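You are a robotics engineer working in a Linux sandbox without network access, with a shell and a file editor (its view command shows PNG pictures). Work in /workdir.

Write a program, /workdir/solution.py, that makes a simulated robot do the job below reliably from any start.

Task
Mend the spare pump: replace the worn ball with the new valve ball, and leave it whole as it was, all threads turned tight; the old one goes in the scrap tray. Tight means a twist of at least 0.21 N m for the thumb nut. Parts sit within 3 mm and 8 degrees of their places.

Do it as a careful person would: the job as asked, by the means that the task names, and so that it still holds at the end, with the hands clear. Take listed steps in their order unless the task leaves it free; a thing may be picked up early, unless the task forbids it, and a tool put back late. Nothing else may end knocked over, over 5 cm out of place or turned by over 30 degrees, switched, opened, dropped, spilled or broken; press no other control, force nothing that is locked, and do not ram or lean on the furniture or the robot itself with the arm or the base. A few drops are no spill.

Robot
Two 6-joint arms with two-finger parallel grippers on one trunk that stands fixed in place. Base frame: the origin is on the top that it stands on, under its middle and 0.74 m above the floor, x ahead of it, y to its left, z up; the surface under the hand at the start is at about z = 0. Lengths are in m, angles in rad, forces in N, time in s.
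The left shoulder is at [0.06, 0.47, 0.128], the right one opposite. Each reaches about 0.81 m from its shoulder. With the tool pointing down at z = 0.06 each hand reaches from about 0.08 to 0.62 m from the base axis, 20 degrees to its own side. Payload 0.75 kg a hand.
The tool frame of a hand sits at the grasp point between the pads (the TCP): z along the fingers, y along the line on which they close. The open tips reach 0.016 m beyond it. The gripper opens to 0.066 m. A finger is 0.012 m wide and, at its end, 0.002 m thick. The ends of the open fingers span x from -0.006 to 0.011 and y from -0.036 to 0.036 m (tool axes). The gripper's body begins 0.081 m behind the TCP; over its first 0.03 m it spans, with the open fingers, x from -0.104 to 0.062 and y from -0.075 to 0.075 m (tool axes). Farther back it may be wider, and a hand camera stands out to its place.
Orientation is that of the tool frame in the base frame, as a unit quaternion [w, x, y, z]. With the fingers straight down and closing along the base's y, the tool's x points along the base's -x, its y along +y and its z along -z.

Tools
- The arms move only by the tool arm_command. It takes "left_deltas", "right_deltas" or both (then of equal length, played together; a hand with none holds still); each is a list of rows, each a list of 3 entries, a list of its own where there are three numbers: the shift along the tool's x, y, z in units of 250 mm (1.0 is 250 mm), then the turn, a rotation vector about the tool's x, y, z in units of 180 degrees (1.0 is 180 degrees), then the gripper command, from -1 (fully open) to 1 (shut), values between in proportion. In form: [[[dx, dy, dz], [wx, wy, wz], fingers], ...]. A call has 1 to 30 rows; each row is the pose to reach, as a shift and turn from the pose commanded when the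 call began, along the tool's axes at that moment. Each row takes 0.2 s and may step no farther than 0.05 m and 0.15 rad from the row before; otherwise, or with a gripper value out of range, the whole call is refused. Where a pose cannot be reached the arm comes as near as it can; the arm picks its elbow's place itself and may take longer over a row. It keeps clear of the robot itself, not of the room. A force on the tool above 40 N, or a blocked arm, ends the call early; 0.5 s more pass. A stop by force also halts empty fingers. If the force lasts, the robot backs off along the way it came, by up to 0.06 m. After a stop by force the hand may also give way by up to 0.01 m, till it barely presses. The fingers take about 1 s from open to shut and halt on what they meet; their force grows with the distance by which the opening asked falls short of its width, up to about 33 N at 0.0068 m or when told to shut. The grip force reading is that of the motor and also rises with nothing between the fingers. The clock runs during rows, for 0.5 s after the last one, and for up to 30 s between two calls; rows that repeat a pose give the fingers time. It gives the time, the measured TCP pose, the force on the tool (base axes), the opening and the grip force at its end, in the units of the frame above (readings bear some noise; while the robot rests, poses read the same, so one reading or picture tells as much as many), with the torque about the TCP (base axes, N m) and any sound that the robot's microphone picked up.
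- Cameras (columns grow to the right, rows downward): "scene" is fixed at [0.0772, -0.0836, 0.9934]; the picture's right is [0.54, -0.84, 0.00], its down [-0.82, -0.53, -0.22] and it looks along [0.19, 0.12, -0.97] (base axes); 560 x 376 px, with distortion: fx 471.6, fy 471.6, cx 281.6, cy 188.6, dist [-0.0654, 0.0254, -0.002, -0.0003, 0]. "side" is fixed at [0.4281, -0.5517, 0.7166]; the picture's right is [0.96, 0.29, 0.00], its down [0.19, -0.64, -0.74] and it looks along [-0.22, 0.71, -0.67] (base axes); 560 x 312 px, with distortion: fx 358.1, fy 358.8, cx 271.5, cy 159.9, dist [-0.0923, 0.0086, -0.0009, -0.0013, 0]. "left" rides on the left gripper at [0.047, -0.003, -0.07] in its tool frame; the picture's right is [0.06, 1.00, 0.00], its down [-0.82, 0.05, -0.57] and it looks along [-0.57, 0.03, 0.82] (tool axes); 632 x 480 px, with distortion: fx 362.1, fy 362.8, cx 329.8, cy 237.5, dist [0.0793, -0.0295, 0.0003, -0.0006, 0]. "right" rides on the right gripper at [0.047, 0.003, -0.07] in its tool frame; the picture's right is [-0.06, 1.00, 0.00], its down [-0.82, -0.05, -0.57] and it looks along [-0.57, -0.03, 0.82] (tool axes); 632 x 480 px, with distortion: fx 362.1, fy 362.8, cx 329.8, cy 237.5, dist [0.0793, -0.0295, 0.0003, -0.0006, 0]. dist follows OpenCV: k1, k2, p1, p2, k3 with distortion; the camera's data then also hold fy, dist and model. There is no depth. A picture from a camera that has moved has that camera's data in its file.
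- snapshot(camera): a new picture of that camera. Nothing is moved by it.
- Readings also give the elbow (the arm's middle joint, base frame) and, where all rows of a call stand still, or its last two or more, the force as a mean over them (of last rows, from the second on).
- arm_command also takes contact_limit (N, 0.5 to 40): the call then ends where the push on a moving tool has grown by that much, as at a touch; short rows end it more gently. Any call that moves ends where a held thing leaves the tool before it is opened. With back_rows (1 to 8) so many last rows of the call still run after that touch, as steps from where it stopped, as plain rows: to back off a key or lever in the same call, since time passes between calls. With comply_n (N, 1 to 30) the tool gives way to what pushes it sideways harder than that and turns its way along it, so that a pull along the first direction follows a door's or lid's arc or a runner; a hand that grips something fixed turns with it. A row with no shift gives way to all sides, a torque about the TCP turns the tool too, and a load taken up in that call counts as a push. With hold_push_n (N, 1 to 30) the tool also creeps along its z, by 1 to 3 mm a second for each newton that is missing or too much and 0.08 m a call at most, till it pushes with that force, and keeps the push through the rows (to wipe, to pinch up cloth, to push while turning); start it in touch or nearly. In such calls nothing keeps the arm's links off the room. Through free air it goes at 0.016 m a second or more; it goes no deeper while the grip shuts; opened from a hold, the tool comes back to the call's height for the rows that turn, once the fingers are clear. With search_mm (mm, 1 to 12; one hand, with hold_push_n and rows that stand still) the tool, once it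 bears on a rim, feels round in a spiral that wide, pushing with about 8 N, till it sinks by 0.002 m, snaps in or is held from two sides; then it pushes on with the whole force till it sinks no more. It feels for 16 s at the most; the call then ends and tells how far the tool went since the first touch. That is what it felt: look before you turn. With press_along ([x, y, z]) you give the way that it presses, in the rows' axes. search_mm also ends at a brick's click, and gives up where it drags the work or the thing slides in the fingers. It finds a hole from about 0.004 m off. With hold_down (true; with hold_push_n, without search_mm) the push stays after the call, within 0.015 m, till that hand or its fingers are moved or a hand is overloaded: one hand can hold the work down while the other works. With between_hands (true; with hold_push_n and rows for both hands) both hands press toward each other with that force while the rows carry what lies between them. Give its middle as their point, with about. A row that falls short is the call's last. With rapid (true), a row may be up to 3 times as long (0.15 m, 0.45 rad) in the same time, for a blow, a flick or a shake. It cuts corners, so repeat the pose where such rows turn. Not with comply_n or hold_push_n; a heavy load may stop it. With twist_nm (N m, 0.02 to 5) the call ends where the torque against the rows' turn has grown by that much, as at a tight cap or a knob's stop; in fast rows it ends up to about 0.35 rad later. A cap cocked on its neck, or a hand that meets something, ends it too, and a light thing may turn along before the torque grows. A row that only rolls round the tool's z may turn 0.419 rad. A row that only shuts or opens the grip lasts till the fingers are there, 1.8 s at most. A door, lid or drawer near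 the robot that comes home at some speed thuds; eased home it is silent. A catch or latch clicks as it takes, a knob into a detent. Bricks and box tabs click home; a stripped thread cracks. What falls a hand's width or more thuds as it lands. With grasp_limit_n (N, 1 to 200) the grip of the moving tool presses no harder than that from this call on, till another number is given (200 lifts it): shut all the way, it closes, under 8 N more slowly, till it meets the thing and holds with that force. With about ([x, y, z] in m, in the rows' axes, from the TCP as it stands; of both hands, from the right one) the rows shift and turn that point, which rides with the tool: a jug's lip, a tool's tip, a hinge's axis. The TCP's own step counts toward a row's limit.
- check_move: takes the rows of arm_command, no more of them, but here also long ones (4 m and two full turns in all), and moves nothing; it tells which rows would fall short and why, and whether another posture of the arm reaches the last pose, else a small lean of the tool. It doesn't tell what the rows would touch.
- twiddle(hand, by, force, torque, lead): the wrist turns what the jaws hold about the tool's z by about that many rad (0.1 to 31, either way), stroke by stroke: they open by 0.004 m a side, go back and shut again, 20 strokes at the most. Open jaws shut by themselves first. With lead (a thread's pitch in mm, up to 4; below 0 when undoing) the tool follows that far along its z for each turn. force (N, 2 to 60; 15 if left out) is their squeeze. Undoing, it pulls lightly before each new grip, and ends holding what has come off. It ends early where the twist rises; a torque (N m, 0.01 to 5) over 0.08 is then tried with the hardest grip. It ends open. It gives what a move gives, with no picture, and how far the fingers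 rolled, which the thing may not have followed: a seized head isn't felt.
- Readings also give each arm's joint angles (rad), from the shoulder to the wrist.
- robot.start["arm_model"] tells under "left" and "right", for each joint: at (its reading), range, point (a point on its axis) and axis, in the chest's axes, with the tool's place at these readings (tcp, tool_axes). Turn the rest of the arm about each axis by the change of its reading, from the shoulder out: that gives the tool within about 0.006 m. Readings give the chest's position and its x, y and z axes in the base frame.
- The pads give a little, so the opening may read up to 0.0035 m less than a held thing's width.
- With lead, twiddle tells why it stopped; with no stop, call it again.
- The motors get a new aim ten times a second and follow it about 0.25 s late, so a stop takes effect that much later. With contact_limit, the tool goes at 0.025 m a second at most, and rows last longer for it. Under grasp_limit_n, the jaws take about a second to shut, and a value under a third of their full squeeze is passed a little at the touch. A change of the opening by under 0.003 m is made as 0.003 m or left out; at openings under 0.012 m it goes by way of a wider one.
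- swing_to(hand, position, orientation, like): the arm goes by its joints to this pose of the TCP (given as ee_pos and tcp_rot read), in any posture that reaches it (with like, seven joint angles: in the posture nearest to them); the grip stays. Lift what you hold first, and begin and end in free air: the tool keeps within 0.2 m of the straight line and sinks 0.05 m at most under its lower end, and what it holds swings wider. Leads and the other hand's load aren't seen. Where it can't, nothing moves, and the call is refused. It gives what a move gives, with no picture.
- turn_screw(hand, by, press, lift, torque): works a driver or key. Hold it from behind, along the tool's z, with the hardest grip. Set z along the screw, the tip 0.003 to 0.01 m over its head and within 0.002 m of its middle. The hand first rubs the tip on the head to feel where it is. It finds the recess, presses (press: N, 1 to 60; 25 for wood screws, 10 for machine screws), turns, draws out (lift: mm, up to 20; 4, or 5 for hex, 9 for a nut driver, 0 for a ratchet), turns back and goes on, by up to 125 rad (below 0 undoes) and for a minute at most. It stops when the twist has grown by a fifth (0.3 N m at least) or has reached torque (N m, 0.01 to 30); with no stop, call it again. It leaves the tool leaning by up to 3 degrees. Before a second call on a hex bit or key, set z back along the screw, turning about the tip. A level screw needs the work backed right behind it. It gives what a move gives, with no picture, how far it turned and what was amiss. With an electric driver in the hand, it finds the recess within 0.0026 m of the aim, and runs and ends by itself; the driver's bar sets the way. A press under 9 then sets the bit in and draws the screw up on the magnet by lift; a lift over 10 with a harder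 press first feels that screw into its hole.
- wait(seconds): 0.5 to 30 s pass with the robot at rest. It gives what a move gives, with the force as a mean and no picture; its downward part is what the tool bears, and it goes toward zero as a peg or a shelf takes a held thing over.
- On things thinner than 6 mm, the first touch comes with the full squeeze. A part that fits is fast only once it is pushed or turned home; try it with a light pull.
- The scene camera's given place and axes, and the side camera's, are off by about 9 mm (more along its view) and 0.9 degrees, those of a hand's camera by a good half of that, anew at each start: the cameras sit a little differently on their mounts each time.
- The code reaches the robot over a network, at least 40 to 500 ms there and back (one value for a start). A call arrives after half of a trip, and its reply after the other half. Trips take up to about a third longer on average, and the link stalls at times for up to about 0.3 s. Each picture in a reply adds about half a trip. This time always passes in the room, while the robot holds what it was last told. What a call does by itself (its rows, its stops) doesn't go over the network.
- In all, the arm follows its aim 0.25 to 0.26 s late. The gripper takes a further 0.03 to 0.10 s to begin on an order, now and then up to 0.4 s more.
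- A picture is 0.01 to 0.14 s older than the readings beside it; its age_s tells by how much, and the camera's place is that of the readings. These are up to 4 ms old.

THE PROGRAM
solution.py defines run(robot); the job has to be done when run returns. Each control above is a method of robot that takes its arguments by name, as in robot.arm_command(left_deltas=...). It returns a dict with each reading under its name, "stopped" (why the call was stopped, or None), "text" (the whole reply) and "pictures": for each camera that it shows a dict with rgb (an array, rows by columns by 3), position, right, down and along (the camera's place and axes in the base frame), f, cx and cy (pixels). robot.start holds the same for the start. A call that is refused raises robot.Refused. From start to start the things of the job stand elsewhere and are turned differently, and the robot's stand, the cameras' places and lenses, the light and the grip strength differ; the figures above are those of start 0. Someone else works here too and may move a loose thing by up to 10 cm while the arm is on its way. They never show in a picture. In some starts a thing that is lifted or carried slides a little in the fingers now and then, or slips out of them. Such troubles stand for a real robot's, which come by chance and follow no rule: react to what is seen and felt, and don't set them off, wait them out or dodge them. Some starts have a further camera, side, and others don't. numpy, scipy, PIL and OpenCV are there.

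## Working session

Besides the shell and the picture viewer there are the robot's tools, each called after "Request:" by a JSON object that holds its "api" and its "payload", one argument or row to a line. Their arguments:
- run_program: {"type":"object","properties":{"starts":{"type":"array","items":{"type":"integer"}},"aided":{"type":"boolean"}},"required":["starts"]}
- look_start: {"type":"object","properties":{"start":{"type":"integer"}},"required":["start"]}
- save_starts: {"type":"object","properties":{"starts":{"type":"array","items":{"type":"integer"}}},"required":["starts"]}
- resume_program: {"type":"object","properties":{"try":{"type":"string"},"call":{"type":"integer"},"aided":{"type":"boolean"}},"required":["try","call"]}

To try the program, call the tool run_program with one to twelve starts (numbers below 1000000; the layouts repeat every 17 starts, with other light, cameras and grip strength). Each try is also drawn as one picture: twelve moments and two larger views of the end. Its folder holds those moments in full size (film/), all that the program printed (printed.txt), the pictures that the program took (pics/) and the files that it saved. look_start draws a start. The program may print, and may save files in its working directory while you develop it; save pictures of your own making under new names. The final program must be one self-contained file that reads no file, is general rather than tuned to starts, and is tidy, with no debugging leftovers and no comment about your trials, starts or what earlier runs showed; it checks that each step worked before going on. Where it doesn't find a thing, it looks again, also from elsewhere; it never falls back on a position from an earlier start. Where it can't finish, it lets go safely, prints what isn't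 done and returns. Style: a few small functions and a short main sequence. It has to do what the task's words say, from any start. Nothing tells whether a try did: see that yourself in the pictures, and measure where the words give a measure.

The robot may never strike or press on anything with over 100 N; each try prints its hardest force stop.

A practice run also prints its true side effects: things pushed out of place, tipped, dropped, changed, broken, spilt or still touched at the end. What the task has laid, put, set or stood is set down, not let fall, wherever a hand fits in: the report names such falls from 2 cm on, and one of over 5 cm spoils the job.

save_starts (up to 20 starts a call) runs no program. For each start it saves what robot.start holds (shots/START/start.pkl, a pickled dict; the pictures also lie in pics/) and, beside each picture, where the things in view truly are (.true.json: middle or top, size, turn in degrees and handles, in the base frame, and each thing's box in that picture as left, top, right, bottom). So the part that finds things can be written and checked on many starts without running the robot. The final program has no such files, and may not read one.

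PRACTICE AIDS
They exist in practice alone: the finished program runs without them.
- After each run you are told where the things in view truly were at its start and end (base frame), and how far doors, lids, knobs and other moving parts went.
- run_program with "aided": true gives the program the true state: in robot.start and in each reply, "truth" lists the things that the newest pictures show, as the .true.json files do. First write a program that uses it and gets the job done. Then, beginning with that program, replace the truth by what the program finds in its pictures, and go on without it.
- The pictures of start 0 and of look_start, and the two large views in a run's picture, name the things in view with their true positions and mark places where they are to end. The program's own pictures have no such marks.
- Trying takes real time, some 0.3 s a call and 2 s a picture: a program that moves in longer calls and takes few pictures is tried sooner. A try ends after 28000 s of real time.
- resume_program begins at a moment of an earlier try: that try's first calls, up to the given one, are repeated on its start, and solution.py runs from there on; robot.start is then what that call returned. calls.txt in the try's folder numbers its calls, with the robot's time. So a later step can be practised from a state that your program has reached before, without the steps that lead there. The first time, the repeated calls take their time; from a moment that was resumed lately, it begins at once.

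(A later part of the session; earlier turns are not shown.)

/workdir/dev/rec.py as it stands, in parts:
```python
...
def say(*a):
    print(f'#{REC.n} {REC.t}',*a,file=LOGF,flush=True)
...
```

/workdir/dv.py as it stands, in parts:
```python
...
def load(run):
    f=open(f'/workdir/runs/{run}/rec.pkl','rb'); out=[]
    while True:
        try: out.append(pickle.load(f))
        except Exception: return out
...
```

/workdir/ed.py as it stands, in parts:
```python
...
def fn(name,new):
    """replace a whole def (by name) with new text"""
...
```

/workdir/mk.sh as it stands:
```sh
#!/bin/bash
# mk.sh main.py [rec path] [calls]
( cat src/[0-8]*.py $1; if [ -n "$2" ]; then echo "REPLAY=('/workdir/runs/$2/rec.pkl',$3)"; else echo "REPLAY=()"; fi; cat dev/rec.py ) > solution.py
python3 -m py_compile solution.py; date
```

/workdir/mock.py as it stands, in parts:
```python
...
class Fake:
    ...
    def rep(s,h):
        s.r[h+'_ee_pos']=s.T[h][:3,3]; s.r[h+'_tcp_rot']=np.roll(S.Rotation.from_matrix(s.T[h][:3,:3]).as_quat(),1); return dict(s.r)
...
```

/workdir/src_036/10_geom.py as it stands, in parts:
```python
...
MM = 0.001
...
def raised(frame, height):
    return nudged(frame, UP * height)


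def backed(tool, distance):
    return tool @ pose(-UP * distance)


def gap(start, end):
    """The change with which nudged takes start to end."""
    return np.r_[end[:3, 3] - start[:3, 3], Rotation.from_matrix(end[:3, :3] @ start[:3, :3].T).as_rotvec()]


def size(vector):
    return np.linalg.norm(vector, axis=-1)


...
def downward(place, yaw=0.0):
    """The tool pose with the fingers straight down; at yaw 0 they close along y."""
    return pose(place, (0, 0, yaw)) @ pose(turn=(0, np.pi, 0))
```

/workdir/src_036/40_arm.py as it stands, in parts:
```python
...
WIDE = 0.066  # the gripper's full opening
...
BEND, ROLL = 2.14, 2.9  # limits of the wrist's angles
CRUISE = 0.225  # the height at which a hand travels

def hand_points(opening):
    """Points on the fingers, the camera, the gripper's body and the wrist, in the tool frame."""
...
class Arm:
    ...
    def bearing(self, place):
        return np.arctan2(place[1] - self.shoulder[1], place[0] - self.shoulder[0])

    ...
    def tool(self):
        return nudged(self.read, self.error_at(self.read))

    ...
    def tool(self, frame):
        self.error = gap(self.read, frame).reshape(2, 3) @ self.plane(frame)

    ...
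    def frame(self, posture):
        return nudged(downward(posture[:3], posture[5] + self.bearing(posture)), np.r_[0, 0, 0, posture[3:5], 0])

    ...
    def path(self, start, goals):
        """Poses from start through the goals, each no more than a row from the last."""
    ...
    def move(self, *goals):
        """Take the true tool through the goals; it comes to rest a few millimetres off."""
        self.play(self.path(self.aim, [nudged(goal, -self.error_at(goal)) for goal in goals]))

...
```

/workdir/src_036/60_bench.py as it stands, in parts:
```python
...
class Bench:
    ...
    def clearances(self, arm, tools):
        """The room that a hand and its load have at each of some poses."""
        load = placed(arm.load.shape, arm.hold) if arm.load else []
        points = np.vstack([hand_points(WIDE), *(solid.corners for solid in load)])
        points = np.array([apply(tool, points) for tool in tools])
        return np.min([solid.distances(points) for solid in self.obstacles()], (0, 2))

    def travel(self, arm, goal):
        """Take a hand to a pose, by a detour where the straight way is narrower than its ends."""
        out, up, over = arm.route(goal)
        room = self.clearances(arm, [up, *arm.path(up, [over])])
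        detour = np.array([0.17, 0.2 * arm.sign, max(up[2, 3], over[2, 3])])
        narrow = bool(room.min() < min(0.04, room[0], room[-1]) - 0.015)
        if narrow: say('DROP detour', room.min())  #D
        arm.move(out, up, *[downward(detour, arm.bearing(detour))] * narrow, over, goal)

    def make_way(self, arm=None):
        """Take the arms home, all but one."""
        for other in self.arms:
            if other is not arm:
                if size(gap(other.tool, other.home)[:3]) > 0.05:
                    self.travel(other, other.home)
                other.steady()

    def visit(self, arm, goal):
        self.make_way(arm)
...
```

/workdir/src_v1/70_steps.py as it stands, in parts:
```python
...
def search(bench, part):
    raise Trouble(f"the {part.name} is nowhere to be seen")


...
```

View /workdir/view/a.jpg

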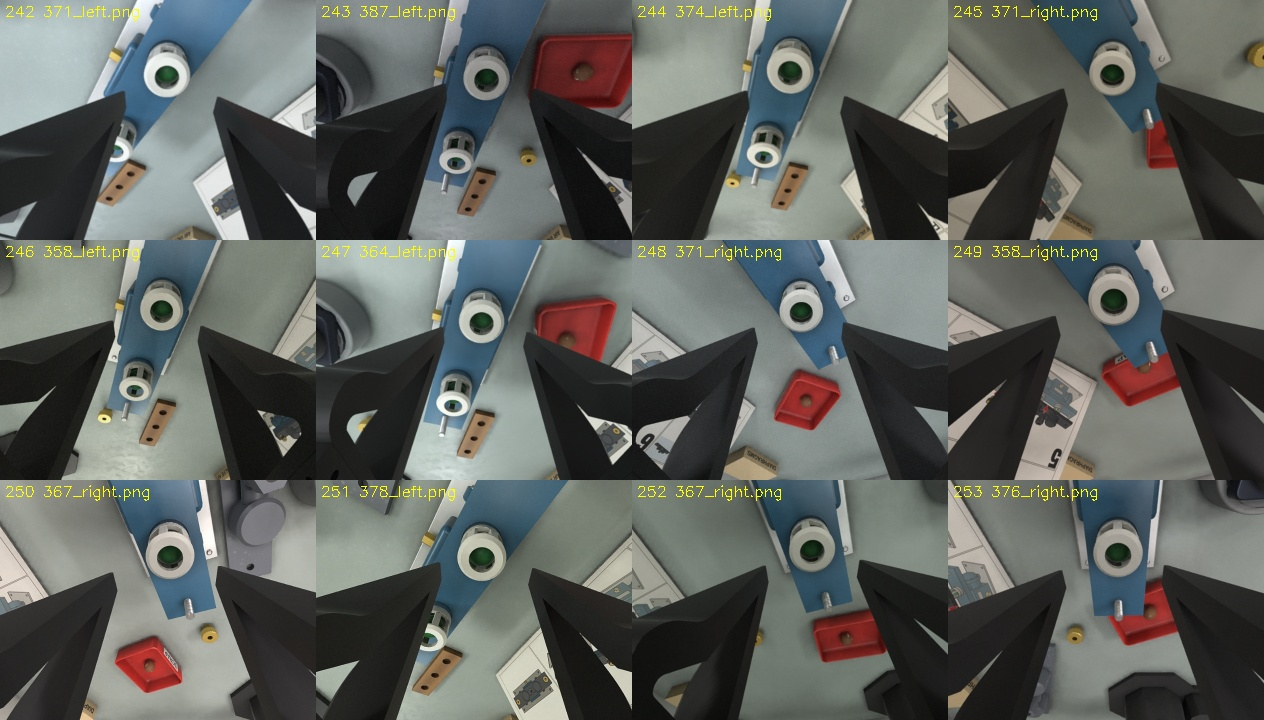

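```bash
cd /workdir && python3 - <<'E'
import cv2,numpy as np
ims=[cv2.resize(cv2.imread(f'runs/036_start245/pics/{n}_right.png'),(421,320)) for n in (326,367,369)]
cv2.imwrite('view/a.jpg',np.hstack(ims))
E
for r in 026 028 029 030 031 036; do grep -H "^Mishap\|^Stopped" runs/${r}_*/printed.txt | sed 's#runs/##; s#/printed.txt##' | cut -c1-110 | uniq -c; done; cat dev/drop.py dev/drop3.py t53.py; cat dev/rec.py
```

```text
      1 026_start208:Mishap: the manifold does not go into its place.
      1 028_start111:Mishap: the right nut slipped out of the fingers.
      2 028_start111:Mishap: no hand reaches the place for the right nut.
      1 028_start111:Mishap: there is no room for a hand round the right nut.
      2 028_start111:Mishap: no hand reaches the place for the right nut.
      1 028_start111:Mishap: there is no room for a hand round the right nut.
      1 028_start111:Mishap: no hand reaches the place for the right nut.
      1 028_start111:Stopped: a step failed again and again. Not done: take off the right nut; take off the manifold; 
      1 028_start17:Mishap: the left hand's camera does not make out the pump.
      1 028_start17:Mishap: the right hand's camera does not make out the pump.
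      1 028_start17:Mishap: the left hand's camera does not make out the pump.
      1 028_start17:Mishap: the right hand's camera does not make out the pump.
      1 028_start17:Mishap: the left hand's camera does not make out the pump.
      1 028_start17:Mishap: the right hand's camera does not make out the pump.
      1 028_start17:Mishap: the left hand's camera does not make out the pump.
      1 028_start17:Mishap: the right hand's camera does not make out the pump.
      1 028_start17:Stopped: a step failed again and again. Not done: find the new ball; take off the left nut; take o
      1 028_start3:Mishap: the manifold does not go into its place.
      1 029_start17:Mishap: the left nut slipped out of the fingers.
      1 029_start17:Stopped: the left nut is nowhere to be seen. Not done: take off the left nut; take off the right n
      4 029_start214:Mishap: the right nut slipped out of the fingers.
      2 029_start217:Mishap: the left nut slipped out of the fingers.
      1 030_start17:Mishap: the right nut slipped out of the fingers.
      1 030_start222:Mishap: the manifold slipped out of the fingers.
      1 030_start225:Mishap: the manifold does not go into its place.
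      1 030_start229:Mishap: the new ball does not go into its place.
      1 031_start229:Mishap: the left nut slipped out of the fingers.
      3 031_start229:Mishap: the left arm was stopped: out of reach.
      1 031_start229:Stopped: the left arm was stopped: out of reach. Not done: take off the left nut; take off the ri
      1 031_start232:Mishap: the left nut slipped out of the fingers.
      1 031_start232:Mishap: the left nut is stuck.
      2 031_start232:Mishap: there is no room for a hand round the right nut.
      1 031_start232:Stopped: the right nut is nowhere to be seen. Not done: take off the right nut; take off the mani
      1 031_start237:Mishap: the right nut slipped out of the fingers.
      1 031_start237:Mishap: the right nut is not where it was put.
      1 031_start238:Mishap: the manifold slipped out of the fingers.
      2 031_start238:Mishap: the right nut slipped out of the fingers.
      1 031_start239:Mishap: the left nut slipped out of the fingers.
      1 031_start239:Mishap: the manifold slipped out of the fingers.
      1 031_start239:Mishap: the manifold does not go into its place.
      2 031_start241:Mishap: the manifold does not go into its place.
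      1 036_start243:Mishap: the left nut slipped out of the fingers.
      1 036_start251:Mishap: the left nut slipped out of the fingers.


DROP = dict(p=0.4, rng=np.random.default_rng(), left=None, seen=set(), step=None, who=None)
_send, _persist = Arm.send, persist
def persist(bench, step, part):
    DROP['left'] = None
    if DROP['rng'].random() < DROP['p'] and (DROP['who'] is None or any(w in part.name for w in DROP['who'])):
        DROP['left'] = int(DROP['rng'].integers(4, 18) if part.fitted else DROP['rng'].integers(1, 9))
    return _persist(bench, step, part)
def send(self, changes, **options):
    if self.load and DROP['left'] is not None and not options:
        if DROP['left'] < len(changes) and (len(changes) > 1 or self.load.frame[2, 3] > self.load.place[2, 3] + 0.014):
            j = max(0, DROP['left']); DROP['left'] = None
            ch = (list(changes) + [changes[-1]] * 3)[:j + 3]
            rows = [[list(c[:3] / 0.25), list(c[3:] / np.pi), 1 - 2 * (self.opening if k < j - 1 else self.load.width + .005) / WIDE] for k, c in enumerate(ch)]
            self.note(self.robot.arm_command(**{self.side + "_deltas": rows}))
            say('DROP', self.load.name, (self.aim @ pose(ch[j][:3]) @ self.hold)[:3, 3].round(3))
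            self.aim = self.aim @ pose(ch[-1][:3], ch[-1][3:])
            return _send(self, [np.zeros(6)])
        DROP['left'] -= len(changes)
    _send(self, changes, **options)
Arm.send = send


def run(robot):
    bench = Bench(robot)
    DROP['p'] = 1
    try:
        _persist(bench, find, bench.new_ball)
        for nut in bench.nuts:
            persist(bench, take_off, nut)
        for nut in bench.nuts * 2:
            persist(bench, take_off, nut)
        print('done')
    except Trouble as t: print(t)
    clear_hands(bench)
import glob,re,sys,numpy as np
for f in sorted(glob.glob(f'runs/{sys.argv[1]}*/log.txt')):
    L=open(f).read().split('\n'); pump=[l for l in L if re.match(r'#\d+ \S+ pump ',l)]; out=[]
    P=np.array(re.findall(r'-?\d*\.\d+',pump[-1].split('pump')[1])[:2],float)
    for i,l in enumerate(L):
        m=re.search(r'DROP (\w+ nut) \[(.*)\]',l)
        if not m: continue
        p=np.array(m[2].split(),float); fd=next((x for x in L[i:] if re.search(f'found {m[1]} '+r'\[',x)),None)
        q=None if fd is None else P+np.array(fd.split('[')[1].split(']')[0].split(),float)[:2]/1000
        r=(p[:2]-P)*100
        out.append(f"({r[0]:.0f},{r[1]:.0f},z{p[2]*100:.0f})->{'?' if q is None else round(np.linalg.norm(q-p[:2])*100)}")
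    print(f[14:17],*out)


import pickle, os, time, traceback, zlib
np.set_printoptions(precision=4, suppress=True, linewidth=200)
def v(x,n=1): return ','.join(f'{a:.{n}f}' for a in x)
def g6(d): return f"{v(d[:3]*1000)} {v(np.degrees(d[3:]))}"
class Rec:
    def __init__(s, robot, replay=None, upto=0):
        s.robot=robot; s.Refused=getattr(robot,'Refused',KeyError); s.n=0; s.t=0; s.old=[]; s.upto=upto
        if replay:
            f=open(replay,'rb')
            while True:
                try: s.old.append(pickle.load(f))
                except EOFError: break
        s.start=s.old[0] if s.old else robot.start
        s.f=open('rec.pkl' if robot else os.devnull,'wb'); pickle.dump(s.start,s.f); s.truth=s.start.get('truth')
    def __getattr__(s,name):
        def call(**kw):
            s.n+=1
            if s.n<=s.upto:
                n0,kw0,r=s.old[s.n]
                assert n0==name,(s.n,n0,name)
            else:
                try: r=getattr(s.robot,name)(**kw)
                except s.Refused as e:
                    s.n-=1; print('REFUSED',name,e); raise
            pickle.dump((name,kw,r),s.f); s.f.flush()
            s.t=r.get('time',s.t)
            if 'truth' in r: s.truth=r['truth']
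            if name!='snapshot':
                extra=[l for l in r['text'].split('\n') if not l.startswith(('left_','right_','chest','time','left joints','right joints','truth'))]
                if extra and s.n>s.upto*bool(s.robot): say(name,extra)
            return r
        return call
def say(*a):
    print(f'#{REC.n} {REC.t}',*a,file=LOGF,flush=True)
_run=run
def run(robot):
    global REC,LOGF
    LOGF=open('log.txt','w') if robot else None
    REC=Rec(robot,*REPLAY); t=time.time()
    try: _run(REC)
    except Exception: say(traceback.format_exc()); print(traceback.format_exc().split("\n")[-2])
    print('wall',round(time.time()-t),'cpu',round(time.process_time()), time.strftime('%X'))

def DEBUG(picture,shape,found,share,information): say('fit',len(shape),round(float(share),2))
def st(a,tag=''): say(tag,a.side[0],f'z{a.tool[2,3]*1000:.1f}','lag',v(gap(a.aim,a.read)[:3]*1000,0),'f',v(a.force,0),'tq',a.torque[2],'w',round(a.width*1000,1))
def tr(*names): say([(t['name'],t['centre'],t['yaw'],t['tilt']) for t in REC.truth or [] if 'centre' in t and any(n in t['name'] for n in names)])
def cmp(tag,bench,part,frame):
    if frame is None: return say(tag,part.name,'NOT SEEN')
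    rel=inv(bench.pump)@frame; txt=f"{(rel[:3,3]*1000).round(1)} tilt {np.degrees(rel[:2,2]).round(1)} yaw {np.degrees(heading(rel)):.1f}"
    if REC.truth:
        c=[t for t in REC.start['truth'] if t['name']=='manifold'][0]['centre']; c=np.array([c[0],c[1],0])
        T=[(np.array(t['centre'])-c,t['tilt']) for t in REC.truth if 'centre' in t and part.name.split()[-1]==t['name'].split()[-1]]
        if T: t=min(T,key=lambda t:size(t[0]-rel[:3,3])); txt+=f" true {(t[0]*1000).round()} {t[1]}"
    say(tag,part.name,txt)
```

View /workdir/view/a.jpg

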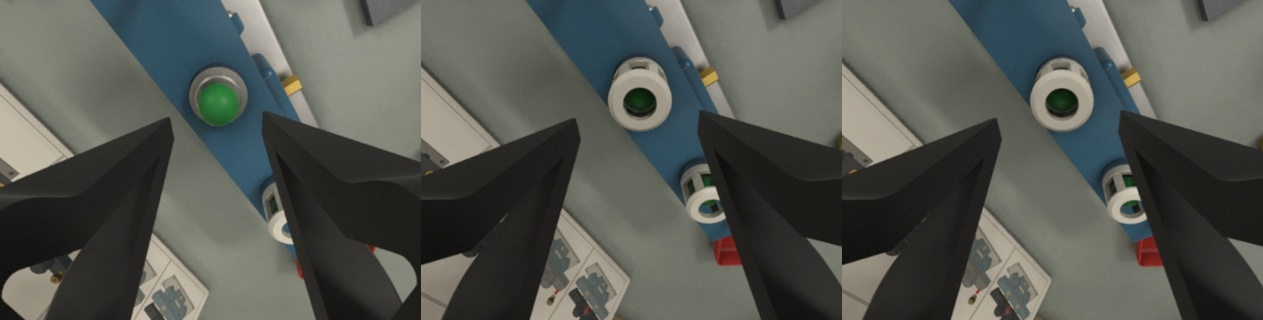

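```bash
cd /workdir && cat src/20_shape.py; cat mock.py; cat ed.py; cat sm.sh lg.sh; cat rp.py
```

```text
# ---------------------------------------------------------------- shapes

class Solid:
    """A convex body through stacked rings of corners: its faces, and points along its edges."""

    def __init__(self, rings, drawn=True):
        rings = np.array(rings) * MM
        ahead = np.roll(rings, -1, 1)
        walls = unit(np.cross(ahead[:-1] - rings[:-1], rings[1:] - rings[:-1]))
        lid = np.broadcast_to(unit(rings[-1].mean(0) - rings[0].mean(0)), rings[:1].shape)
        faces = np.concatenate([-lid, walls, lid])
        self.corners = rings.reshape(-1, 3)
        self.normals = np.vstack([-lid[0, 0], *walls, lid[0, 0]])
        self.offsets = np.sum(self.normals * np.vstack([rings[0, 0], *rings[:-1], rings[-1, 0]]), 1)
        edges = np.concatenate([np.stack([rings, ahead, faces[:-1], faces[1:]], 2),
                                np.stack([rings[:-1], rings[1:], np.roll(walls, 1, 1), walls], 2)])
        start, end, one, other = edges.reshape(-1, 4, 3).transpose(1, 0, 2)
        counts = np.maximum(1, np.round(size(end - start) / (2 * MM))).astype(int) * drawn
        index = np.repeat(np.arange(len(counts)), counts)
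        share = (np.cumsum(counts)[index] - np.arange(len(index)) - 0.5) / counts[index]
        run = (end - start)[index]
        self.edges = np.stack([start[index] + share[:, None] * run, unit(run), one[index], other[index]], 1)

    def at(self, frame):
        """A copy of the body at another pose."""
        other = copy.copy(self)
        other.corners = apply(frame, self.corners)
        other.normals = self.normals @ frame[:3, :3].T
        other.offsets = self.offsets + other.normals @ frame[:3, 3]
        other.edges = self.edges @ frame[:3, :3].T
        other.edges[:, 0] += frame[:3, 3]
        return other

    def distances(self, points):
        return (points @ self.normals.T - self.offsets).max(-1)

    def hides(self, points, eye):
        """Which points lie behind or in the body, as seen from the eye."""
        out = points @ self.normals.T - self.offsets + 0.05 * MM
        rate = (eye - points) @ self.normals.T + 1e-12
        share = -out / rate
        return np.where(rate < 0, share, 0).max(1).clip(0) < np.where(rate > 0, share, 1).min(1)


def turned(profile, y=0.0, sides=40, x=0.0, drawn=True):
    """An upright body of revolution, or a prism, from (radius, height) pairs in mm."""
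    angles = np.arange(sides) * 2 * np.pi / sides
    return Solid([[(x + r * np.cos(a), y + r * np.sin(a), z) for a in angles] for r, z in profile], drawn)


def block(half_x, half_y, low, high, drawn=True):
    """An upright box, in mm."""
    corners = ((1, 1), (-1, 1), (-1, -1), (1, -1))
    return Solid([[(a * half_x, b * half_y, z) for a, b in corners] for z in (low, high)], drawn)


def placed(shape, frame):
    return [solid.at(frame) for solid in shape]


def outline(shape, eye):
    """Points on the outlines and creases of a list of solids that the eye sees, and their directions."""
    points, along, one, other = np.concatenate([solid.edges for solid in shape]).transpose(1, 0, 2)
    view = unit(eye - points)
    first, second = np.sum(one * view, 1), np.sum(other * view, 1)
    crease = (np.sum(one * other, 1) < 0.85) & (np.minimum(first, second) > 0.15)
    index = np.flatnonzero(((first > 0) != (second > 0)) | crease)
    for solid in shape:
        index = index[~solid.hides(points[index], eye)]
    return points[index], along[index]
import sys,pickle,numpy as np
import solution as S
from dv import load,snaps
class Fake:
    Refused=KeyError
    def __init__(s,run):
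        R=load(run); s.start=dict(R[0]); s.P={c:snaps(R,c)[0][1] for c in ('scene','left','right')}; s.r={k:v for k,v in s.start.items() if k not in('pictures','truth')}; s.r['text']=''
        s.T={h:S.pose(s.r[h+'_ee_pos'],S.Rotation.from_quat(np.roll(s.r[h+'_tcp_rot'],-1)).as_rotvec()) for h in('left','right')}
    def rep(s,h):
        s.r[h+'_ee_pos']=s.T[h][:3,3]; s.r[h+'_tcp_rot']=np.roll(S.Rotation.from_matrix(s.T[h][:3,:3]).as_quat(),1); return dict(s.r)
    def snapshot(s,camera): return dict(pictures={camera:s.P[camera]})
    def swing_to(s,hand,position,orientation,like):
        s.T[hand]=S.pose(position,S.Rotation.from_quat(np.roll(orientation,-1)).as_rotvec()); return s.rep(hand)
    def arm_command(s,left_deltas=None,right_deltas=None,**kw):
        h='left' if left_deltas else 'right'; rows=left_deltas or right_deltas; d,w,g=rows[-1]; assert len(rows)<=30 and -1<=g<=1
        s.r['time']=round(s.r['time']+.7+.2*len(rows),1); s.r['stopped']='twist' if 'twist_nm' in kw else None; s.r[h+'_ft_torque']=[0,0,.4]
        s.T[h]=s.T[h]@S.pose(np.array(d)*.25,np.array(w)*np.pi); o=(1-g)*.033; s.r[h+'_gripper_width']=o+(.007 if o<.03 else 0); return s.rep(h)
loc=S.locate
S.locate=lambda p,sh,seen,*a: loc(p,sh,seen,*a) if p.rgb.shape[1]!=632 else (seen,.9)
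def lower(s,goal):
    s.move(S.raised(goal,.025*(goal[2,3]<.07))); return True
S.Arm.lower=lower
def single_out(b,ball):
    for part in (*b.cages,ball): part.frame,part.fitted,part.lost=b.pump@part.place,True,False
S.single_out=single_out
S.red_round=lambda *a: True; S.redness=lambda *a: -.6
tg=S.tighten
def tighten(arm,nut): nut.frame[2,3]=nut.place[2,3]; return tg(arm,nut)
S.tighten=tighten
S.pickle=type('P',(),dict(dump=staticmethod(lambda *a:0)))
import os,tempfile; os.chdir(tempfile.mkdtemp())
for n in sys.argv[1:]:
    print(n,end=' '); S.run(Fake(n if 'start' in n else f'007_start{n}')); sys.stdout.flush(); os.system("grep -E 'plan .* (left|right) [0-9]{2}|MISH' log.txt | cut -d' ' -f3- | awk '!s[$0]++' | sed 's/plan //; s/np.float..//g; s/array//; s/  */ /g' | tr '\n' ';'; grep -A30 Traceback log.txt; echo")
import glob
def rep(a,b,n=1):
    hits=[f for f in glob.glob('/workdir/src/*.py') if a in open(f).read()]
    assert len(hits)==1,(hits,a); s=open(hits[0]).read(); assert s.count(a)==n,(s.count(a),a); open(hits[0],'w').write(s.replace(a,b))
def fn(name,new):
    """replace a whole def (by name) with new text"""
    import ast
    hits=[]
    for f in glob.glob('/workdir/src/*.py'):
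        for node in ast.walk(ast.parse(open(f).read())):
            if isinstance(node,(ast.FunctionDef,ast.ClassDef)) and node.name==name: hits.append((f,node))
    assert len(hits)==1,(name,hits); f,node=hits[0]; L=open(f).read().split('\n')
    L[node.lineno-1:node.end_lineno]=new.strip('\n').split('\n'); open(f,'w').write('\n'.join(L))
#!/bin/bash
# summary of runs (at most 9 lines each)
for r in "$@"; do python3 - $r <<'P'
import re,sys,numpy as np
L=open(sys.argv[1]+'/log.txt').read().split('\n'); fits=[];stuck=[];tight=[];mf=(0,'');out=[];miss=0
for l in L:
    w=l.split()
    if len(w)<3: continue
    t=re.sub(r'\s+',' ',w[0]+' '+' '.join(w[2:])).replace('[ ','[')
    m=re.search(r' f (-?\d+),(-?\d+),(-?\d+)',l)
    if m: mf=max(mf,(round(np.linalg.norm(list(map(int,m.groups())))),t[:110]))
    if w[2]=='fit': fits.append((w[0],int(w[3]),float(w[4])))
    elif w[2]=='hold':
        d=np.array(w[3].split(','),float); a=np.array(w[4].split(','),float)
        if np.linalg.norm(d)>4.5 or np.linalg.norm(a)>4: out.append(t.split('[')[0])
    elif w[2]=='found' and 'NOT' in l: miss+=1
    elif w[2] in('MISHAP','found','Traceback','DROP'): out.append(t[:110])
    elif w[2]=='stuck': stuck.append(w[0]+w[3])
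    elif w[2]=='tight':
        x=np.array(re.findall(r'-?\d\.\d*',l.split('tight')[1]),float); tight.append(float(x.max()))
    elif w[2]=='red' and not float(w[4])>.9: out.append(t)
    elif w[2] in('arm_command','swing_to'):
        x=[a for a in eval(l[l.index('['):]) if not re.search('torque grew|so far|since the first touch|it sank|left the tool',a)]
        x=[a for a in x if 'leant' in a or not a.endswith(' N')]
        if x: out.append((w[0]+' '+'; '.join(x))[:130])
best={}
for n,k,s in fits: best[n,k]=max(best.get((n,k),0),s)
print('==',sys.argv[1][5:],'low',*[f'{n}/{k}:{s}' for (n,k),s in best.items() if s<.66][:6],'F',mf[0],'tight',*tight,'stuck',*stuck,'misses',miss)
for o in out[:9]: print('  ',o)
P
done
#!/bin/bash
# lg.sh run from to [exclude-regex]
awk -v a=$2 -v b=$3 '{n=substr($1,2)+0; if(n>=a&&n<=b){$2="";print}}' runs/$1/log.txt | grep -vE "N.\]$|${4:-zzzz}" | sed 's/  */ /g; s/\[ /[/g' | cut -c1-${5:-330}
"""rp.py run [from-call] : replay a run offline with solution.py; collects fits"""
import sys,pickle,numpy as np,importlib.util,os,io,contextlib
from dv import load,draw,mont,cv2
def replay(run,src='solution.py',quiet=True):
    spec=importlib.util.spec_from_file_location('S',src); S=importlib.util.module_from_spec(spec); spec.loader.exec_module(S)
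    S.REPLAY=(f'/workdir/runs/{run}/rec.pkl',10**6); S.fits=[]
    S.DEBUG=lambda p,sh,f,s,i: S.fits.append((S.REC.n,p,sh,f,s))
    with contextlib.redirect_stdout(io.StringIO()) as out: S.run(None)
    S.out=out.getvalue(); return S
def show(fits,cols=3,scale=1,crop=None):
    ims=[]
    for n,p,sh,f,s in fits:
        im=draw(p,[(sh,f)] if f is not None else [],scale,True)
        if crop: im=im[int(crop[1]*scale):int(crop[3]*scale),int(crop[0]*scale):int(crop[2]*scale)].copy()
        cv2.putText(im,f'{n} {s:.2f}',(5,25),0,.8,(0,255,255),2); ims.append(im)
    mont(ims,cols)
def prepare(run,src=None):
    """module ready to replay a (stress) run"""
    import re
    spec=importlib.util.spec_from_file_location('S',src or f'runs/{run}/solution.py'); S=importlib.util.module_from_spec(spec); spec.loader.exec_module(S)
    S.REPLAY=(f'/workdir/runs/{run}/rec.pkl',10**6); S.DEBUG=lambda *a:None
    L=open(f'runs/{run}/log.txt').read(); drops={int(n) for n in re.findall(r'#(\d+) \S+ DROP (?!detour)',L)}
    if hasattr(S,'_send'):
        def send(self,changes,**o):
            if S.REC.n+1 in drops:
                rows=list(S.REC.old[S.REC.n+1][1].values())[0]; self.note(self.robot.arm_command())
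                self.aim=self.aim@S.pose(np.array(rows[-1][0])*.25,np.array(rows[-1][1])*np.pi)
                return S._send(self,[np.zeros(6)])
            S._send(self,changes,**o)
        S.Arm.send=send
    return S
class Halt(BaseException): pass
def upto(run,n):
    """replay till call n is about to be made; returns module and bench"""
    S=prepare(run); B=[]; init=S.Bench.__init__
    def i2(s,r): init(s,r); B.append(s)
    S.Bench.__init__=i2; ga=S.Rec.__getattr__
    def g2(s,name):
        if s.n+1>=n: raise Halt
        return ga(s,name)
    S.Rec.__getattr__=g2
    with contextlib.redirect_stdout(io.StringIO()), contextlib.suppress(Halt): S.run(None)
    return S,B[0]
```

```bash
cd /workdir && python3 - <<'E'
from ed import *
fn('route','''
    def route(self, goal, height):
        """The corners of a way up, across and down, or straight to a goal close by; off the table it backs out."""
        away, start = gap(self.tool, goal), backed(self.tool, max(0, 0.085 - self.tool[2, 3]))
        if size(away[:2]) < 0.02 and size(away[3:]) < 0.3:
            return self.tool, self.tool, goal
        return start, *(raised(frame, max(0, height - frame[2, 3])) for frame in (start, goal))
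''')
fn('travel','''
    def travel(self, arm, goal):
        """Take a hand to a pose, by a detour where the straight way is narrower than its ends.

        A light load is carried no higher than it takes to clear what is on the way.
        """
        light = arm.load and not (arm.load.weight or arm.load.lost)
        for height in CRUISE + 0.4 * arm.hold[2, 3] - np.arange(0, 0.12 if light else MM, 5 * MM)[::-1]:
            out, up, over = arm.route(goal, height)
            room = self.clearances(arm, [up, *arm.path(up, [over])])
            if room.min() > 0.025:
                break
        if light: say('carry', arm.load.name, np.round([out[2, 3], up[2, 3], over[2, 3], goal[2, 3], room.min()], 3))  #D
        detour = np.array([0.17, 0.2 * arm.sign, max(up[2, 3], over[2, 3])])
        narrow = bool(room.min() < min(0.04, room[0], room[-1]) - 0.015)
        if narrow: say('DROP detour', room.min())  #D
        arm.move(out, up, *[downward(detour, arm.bearing(detour))] * narrow, over, goal)
''')
rep("points = np.vstack([hand_points(WIDE), *(solid.corners for solid in load)])","points = np.vstack([hand_points(arm.width if load else WIDE), *(solid.corners for solid in load)])")
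E
./mk.sh dev/m1.py && sed -i 's/grep -A30 Traceback log.txt; echo")/grep -A30 Traceback log.txt; echo; grep carry log.txt | cut -d\\" \\" -f3-")/' mock.py && time OMP_NUM_THREADS=1 python3 mock.py 030_start220 031_start232 030_start225
```

```text
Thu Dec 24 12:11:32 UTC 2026
030_start220 The pump is mended.
wall 33 cpu 33 12:12:06

carry left nut [0.144 0.166 0.166 0.062 0.026]
carry right nut [0.144 0.176 0.176 0.062 0.027]
carry cage [0.15  0.172 0.172 0.064 0.026]
carry worn ball [0.13  0.175 0.175 0.071 0.026]
carry new ball [0.079 0.129 0.15  0.15  0.026]
carry cage [0.085 0.137 0.176 0.176 0.025]
carry left nut [0.085 0.156 0.167 0.167 0.026]
carry right nut [0.085 0.176 0.176 0.167 0.027]
031_start232 The pump is mended.
wall 32 cpu 65 12:12:38
worn ball left 11.6 [ -12. -21. -144.];worn ball left 11.6 [-24. 2. 134.];worn ball left 11.9 [-24. 2. 134.];
carry left nut [0.144 0.166 0.166 0.062 0.026]
carry right nut [0.144 0.166 0.166 0.062 0.026]
carry cage [0.15  0.172 0.172 0.064 0.026]
carry worn ball [0.13  0.175 0.175 0.071 0.027]
carry new ball [0.084 0.124 0.149 0.149 0.026]
carry cage [0.085 0.147 0.176 0.176 0.025]
carry left nut [0.085 0.156 0.167 0.167 0.026]
carry right nut [0.085 0.156 0.167 0.167 0.026]
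030_start225 The pump is mended.
wall 32 cpu 97 12:13:09
other cage right 12.2 [ 0. -0. 1.];
carry left nut [0.144 0.166 0.166 0.062 0.026]
carry right nut [0.144 0.166 0.166 0.062 0.026]
carry cage [0.157 0.172 0.172 0.064 0.026]
carry worn ball [0.13  0.175 0.175 0.071 0.026]
carry new ball [0.085 0.114 0.148 0.148 0.025]
carry cage [0.085 0.122 0.176 0.176 0.027]
carry left nut [0.085 0.156 0.167 0.167 0.026]
carry right nut [0.085 0.161 0.167 0.167 0.026]
real	1m37.424s
user	1m27.568s
sys	0m9.696s
```

```bash
cd /workdir && python3 - <<'E'
import glob,re,numpy as np
lag=[];de=[]
for f in glob.glob('runs/03[01]_*/log.txt')+glob.glob('runs/029_*/log.txt'):
    L=open(f).read().split('\n'); last={}
    for i,l in enumerate(L):
        w=l.split()
        if len(w)>3 and w[2]=='lift':
            m=re.search(r'lag (\S+) f (\S+) .* w (\S+)',l); lag.append([float(x) for x in m[1].split(',')])
        if len(w)>3 and w[2]=='err':
            e=np.array(w[4].split(','),float)
            if w[3] in last: de.append(e-last[w[3]])
            last[w[3]]=e
lag=np.array(lag);de=np.array(de)
print(np.percentile(lag,[0,1,50,99,100],axis=0)); print(np.percentile(de,[0,1,5,50,95,99,100],axis=0))
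E
```

```text
[[ -3.  -4. -29.]
 [ -3.  -3. -26.]
 [ -1.   0. -13.]
 [  2.   3.  -2.]
 [  2.   4.   0.]]
[[-35.3   -38.9    -5.1  ]
 [ -5.533  -5.931  -2.633]
 [ -1.1    -1.4    -1.5  ]
 [  0.      0.      0.   ]
 [  1.565   1.265   1.4  ]
 [  5.2     4.033   2.566]
 [ 38.     46.1     4.9  ]]
```

```bash
cd /workdir && python3 - <<'E'
import glob,re,numpy as np,collections
D=collections.defaultdict(list)
for f in glob.glob('runs/03[01]_*/log.txt')+glob.glob('runs/029_*/log.txt'):
    L=[l for l in open(f).read().split('\n') if len(l.split())>3 and l.split()[2] in('lift','hold','plan','lower','settle')]
    part=None
    for a,b in zip(L,L[1:]):
        w=a.split()
        if w[2]=='plan': part=[x for x in('nut','cage','ball','manifold') if x in a][0]
        if w[2]=='lift' and b.split()[2]!='lift':
            D[part,'lift end'].append(float(re.search(r'lag (\S+)',a)[1].split(',')[2]))
        if w[2]=='hold' and b.split()[2]=='settle':
            D[part,'arrive table'].append(float(re.search(r'lag (\S+)',b)[1].split(',')[2]))
        if w[2]=='hold' and b.split()[2]=='lower':
            D[part,'arrive pump'].append(float(re.search(r'lag (\S+)',b)[1].split(',')[2]))
for k in sorted(D): print(k,len(D[k]),np.percentile(D[k],[0,5,50,95,100]))
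E
```

```text
('ball', 'arrive pump') 68 [-28.  -25.   -7.5   0.    0. ]
('ball', 'arrive table') 33 [-3.  -2.   1.   3.4  5. ]
('ball', 'lift end') 33 [-26.  -24.4 -11.   -8.   -7. ]
('cage', 'arrive pump') 75 [-24.  -21.3  -9.    0.    1. ]
('cage', 'arrive table') 33 [-4.  -2.4  2.   3.   4. ]
('cage', 'lift end') 33 [-25.  -22.4 -14.  -10.6  -8. ]
('manifold', 'arrive pump') 110 [-30.   -28.   -22.   -11.45   0.  ]
('manifold', 'arrive table') 34 [-3. -3.  0.  3.  3.]
('manifold', 'lift end') 35 [-23.  -19.6 -14.   -9.   -9. ]
('nut', 'arrive pump') 186 [-22.   -15.75  -4.     0.     8.  ]
('nut', 'arrive table') 76 [-2. -1.  1.  3.  4.]
('nut', 'lift end') 71 [-24. -19. -16. -13. -12.]
```

```bash
cd /workdir && python3 - <<'E'
from ed import *
fn('travel','''
    def corridor(self, arm, goal, height):
        """The room that a hand and its load have along the way to a goal, when they cross at a height."""
        _, up, over = arm.route(goal, height)
        return self.clearances(arm, [up, *arm.path(up, [over])])

    def crossing(self, arm, goal):
        """The height at which to cross to a goal; a light load goes no higher than what is on the way calls for."""
        height = CRUISE + 0.4 * arm.hold[2, 3]
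        if arm.load and not (arm.load.weight or arm.load.lost):
            while height > 0.14 and self.corridor(arm, raised(goal, -SAG), height - 5 * MM - SAG).min() > 0.025:
                height -= 5 * MM
            say('carry', arm.load.name, np.round([arm.tool[2, 3], height, goal[2, 3]], 3))  #D
        return height

    def travel(self, arm, goal):
        """Take a hand to a pose, by a detour where the straight way is narrower than its ends."""
        height = self.crossing(arm, goal)
        (out, up, over), room = arm.route(goal, height), self.corridor(arm, goal, height)
        detour = np.array([0.17, 0.2 * arm.sign, max(up[2, 3], over[2, 3])])
        narrow = bool(room.min() < min(0.04, room[0], room[-1]) - 0.015)
        if narrow: say('DROP detour', room.min())  #D
        arm.move(out, up, *[downward(detour, arm.bearing(detour))] * narrow, over, goal)
''')
rep("CRUISE = 0.225  # the height at which a hand travels","CRUISE, SAG = 0.225, 0.015  # the height at which a hand travels; how far it stays below its aim after rising")
E
./mk.sh dev/m1.py && time OMP_NUM_THREADS=1 python3 mock.py 030_start220 031_start232
```

```text
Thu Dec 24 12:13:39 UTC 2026
030_start220 The pump is mended.
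wall 30 cpu 30 12:14:09

carry left nut [0.144 0.181 0.062]
carry right nut [0.144 0.191 0.062]
carry cage [0.157 0.187 0.064]
carry worn ball [0.13  0.19  0.071]
carry new ball [0.021 0.159 0.15 ]
carry cage [0.029 0.187 0.176]
carry left nut [0.027 0.181 0.167]
carry right nut [0.027 0.191 0.167]
031_start232 The pump is mended.
wall 34 cpu 65 12:14:44
worn ball left 11.6 [ -12. -21. -144.];worn ball left 11.6 [-24. 2. 134.];worn ball left 11.9 [-24. 2. 134.];
carry left nut [0.144 0.181 0.062]
carry right nut [0.144 0.181 0.062]
carry cage [0.15  0.187 0.064]
carry worn ball [0.13  0.19  0.071]
carry new ball [0.02  0.159 0.149]
carry cage [0.029 0.187 0.176]
carry left nut [0.026 0.181 0.167]
carry right nut [0.026 0.181 0.167]
real	1m4.807s
user	0m57.335s
sys	0m7.432s
```

```bash
cd /workdir && ls -d runs/035* | sed 's/.*start//' | tr '\n' ' '; cat dev/m1.py dev/drop.py dev/drop3.py > dev/tmp.py; ./mk.sh dev/tmp.py; df -h . | tail -1
```

```text
104 105 106 107 108 109 110 112 113 114 115 117 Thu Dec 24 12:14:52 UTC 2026
/dev/vda        252G   24G   58G  30% /
```

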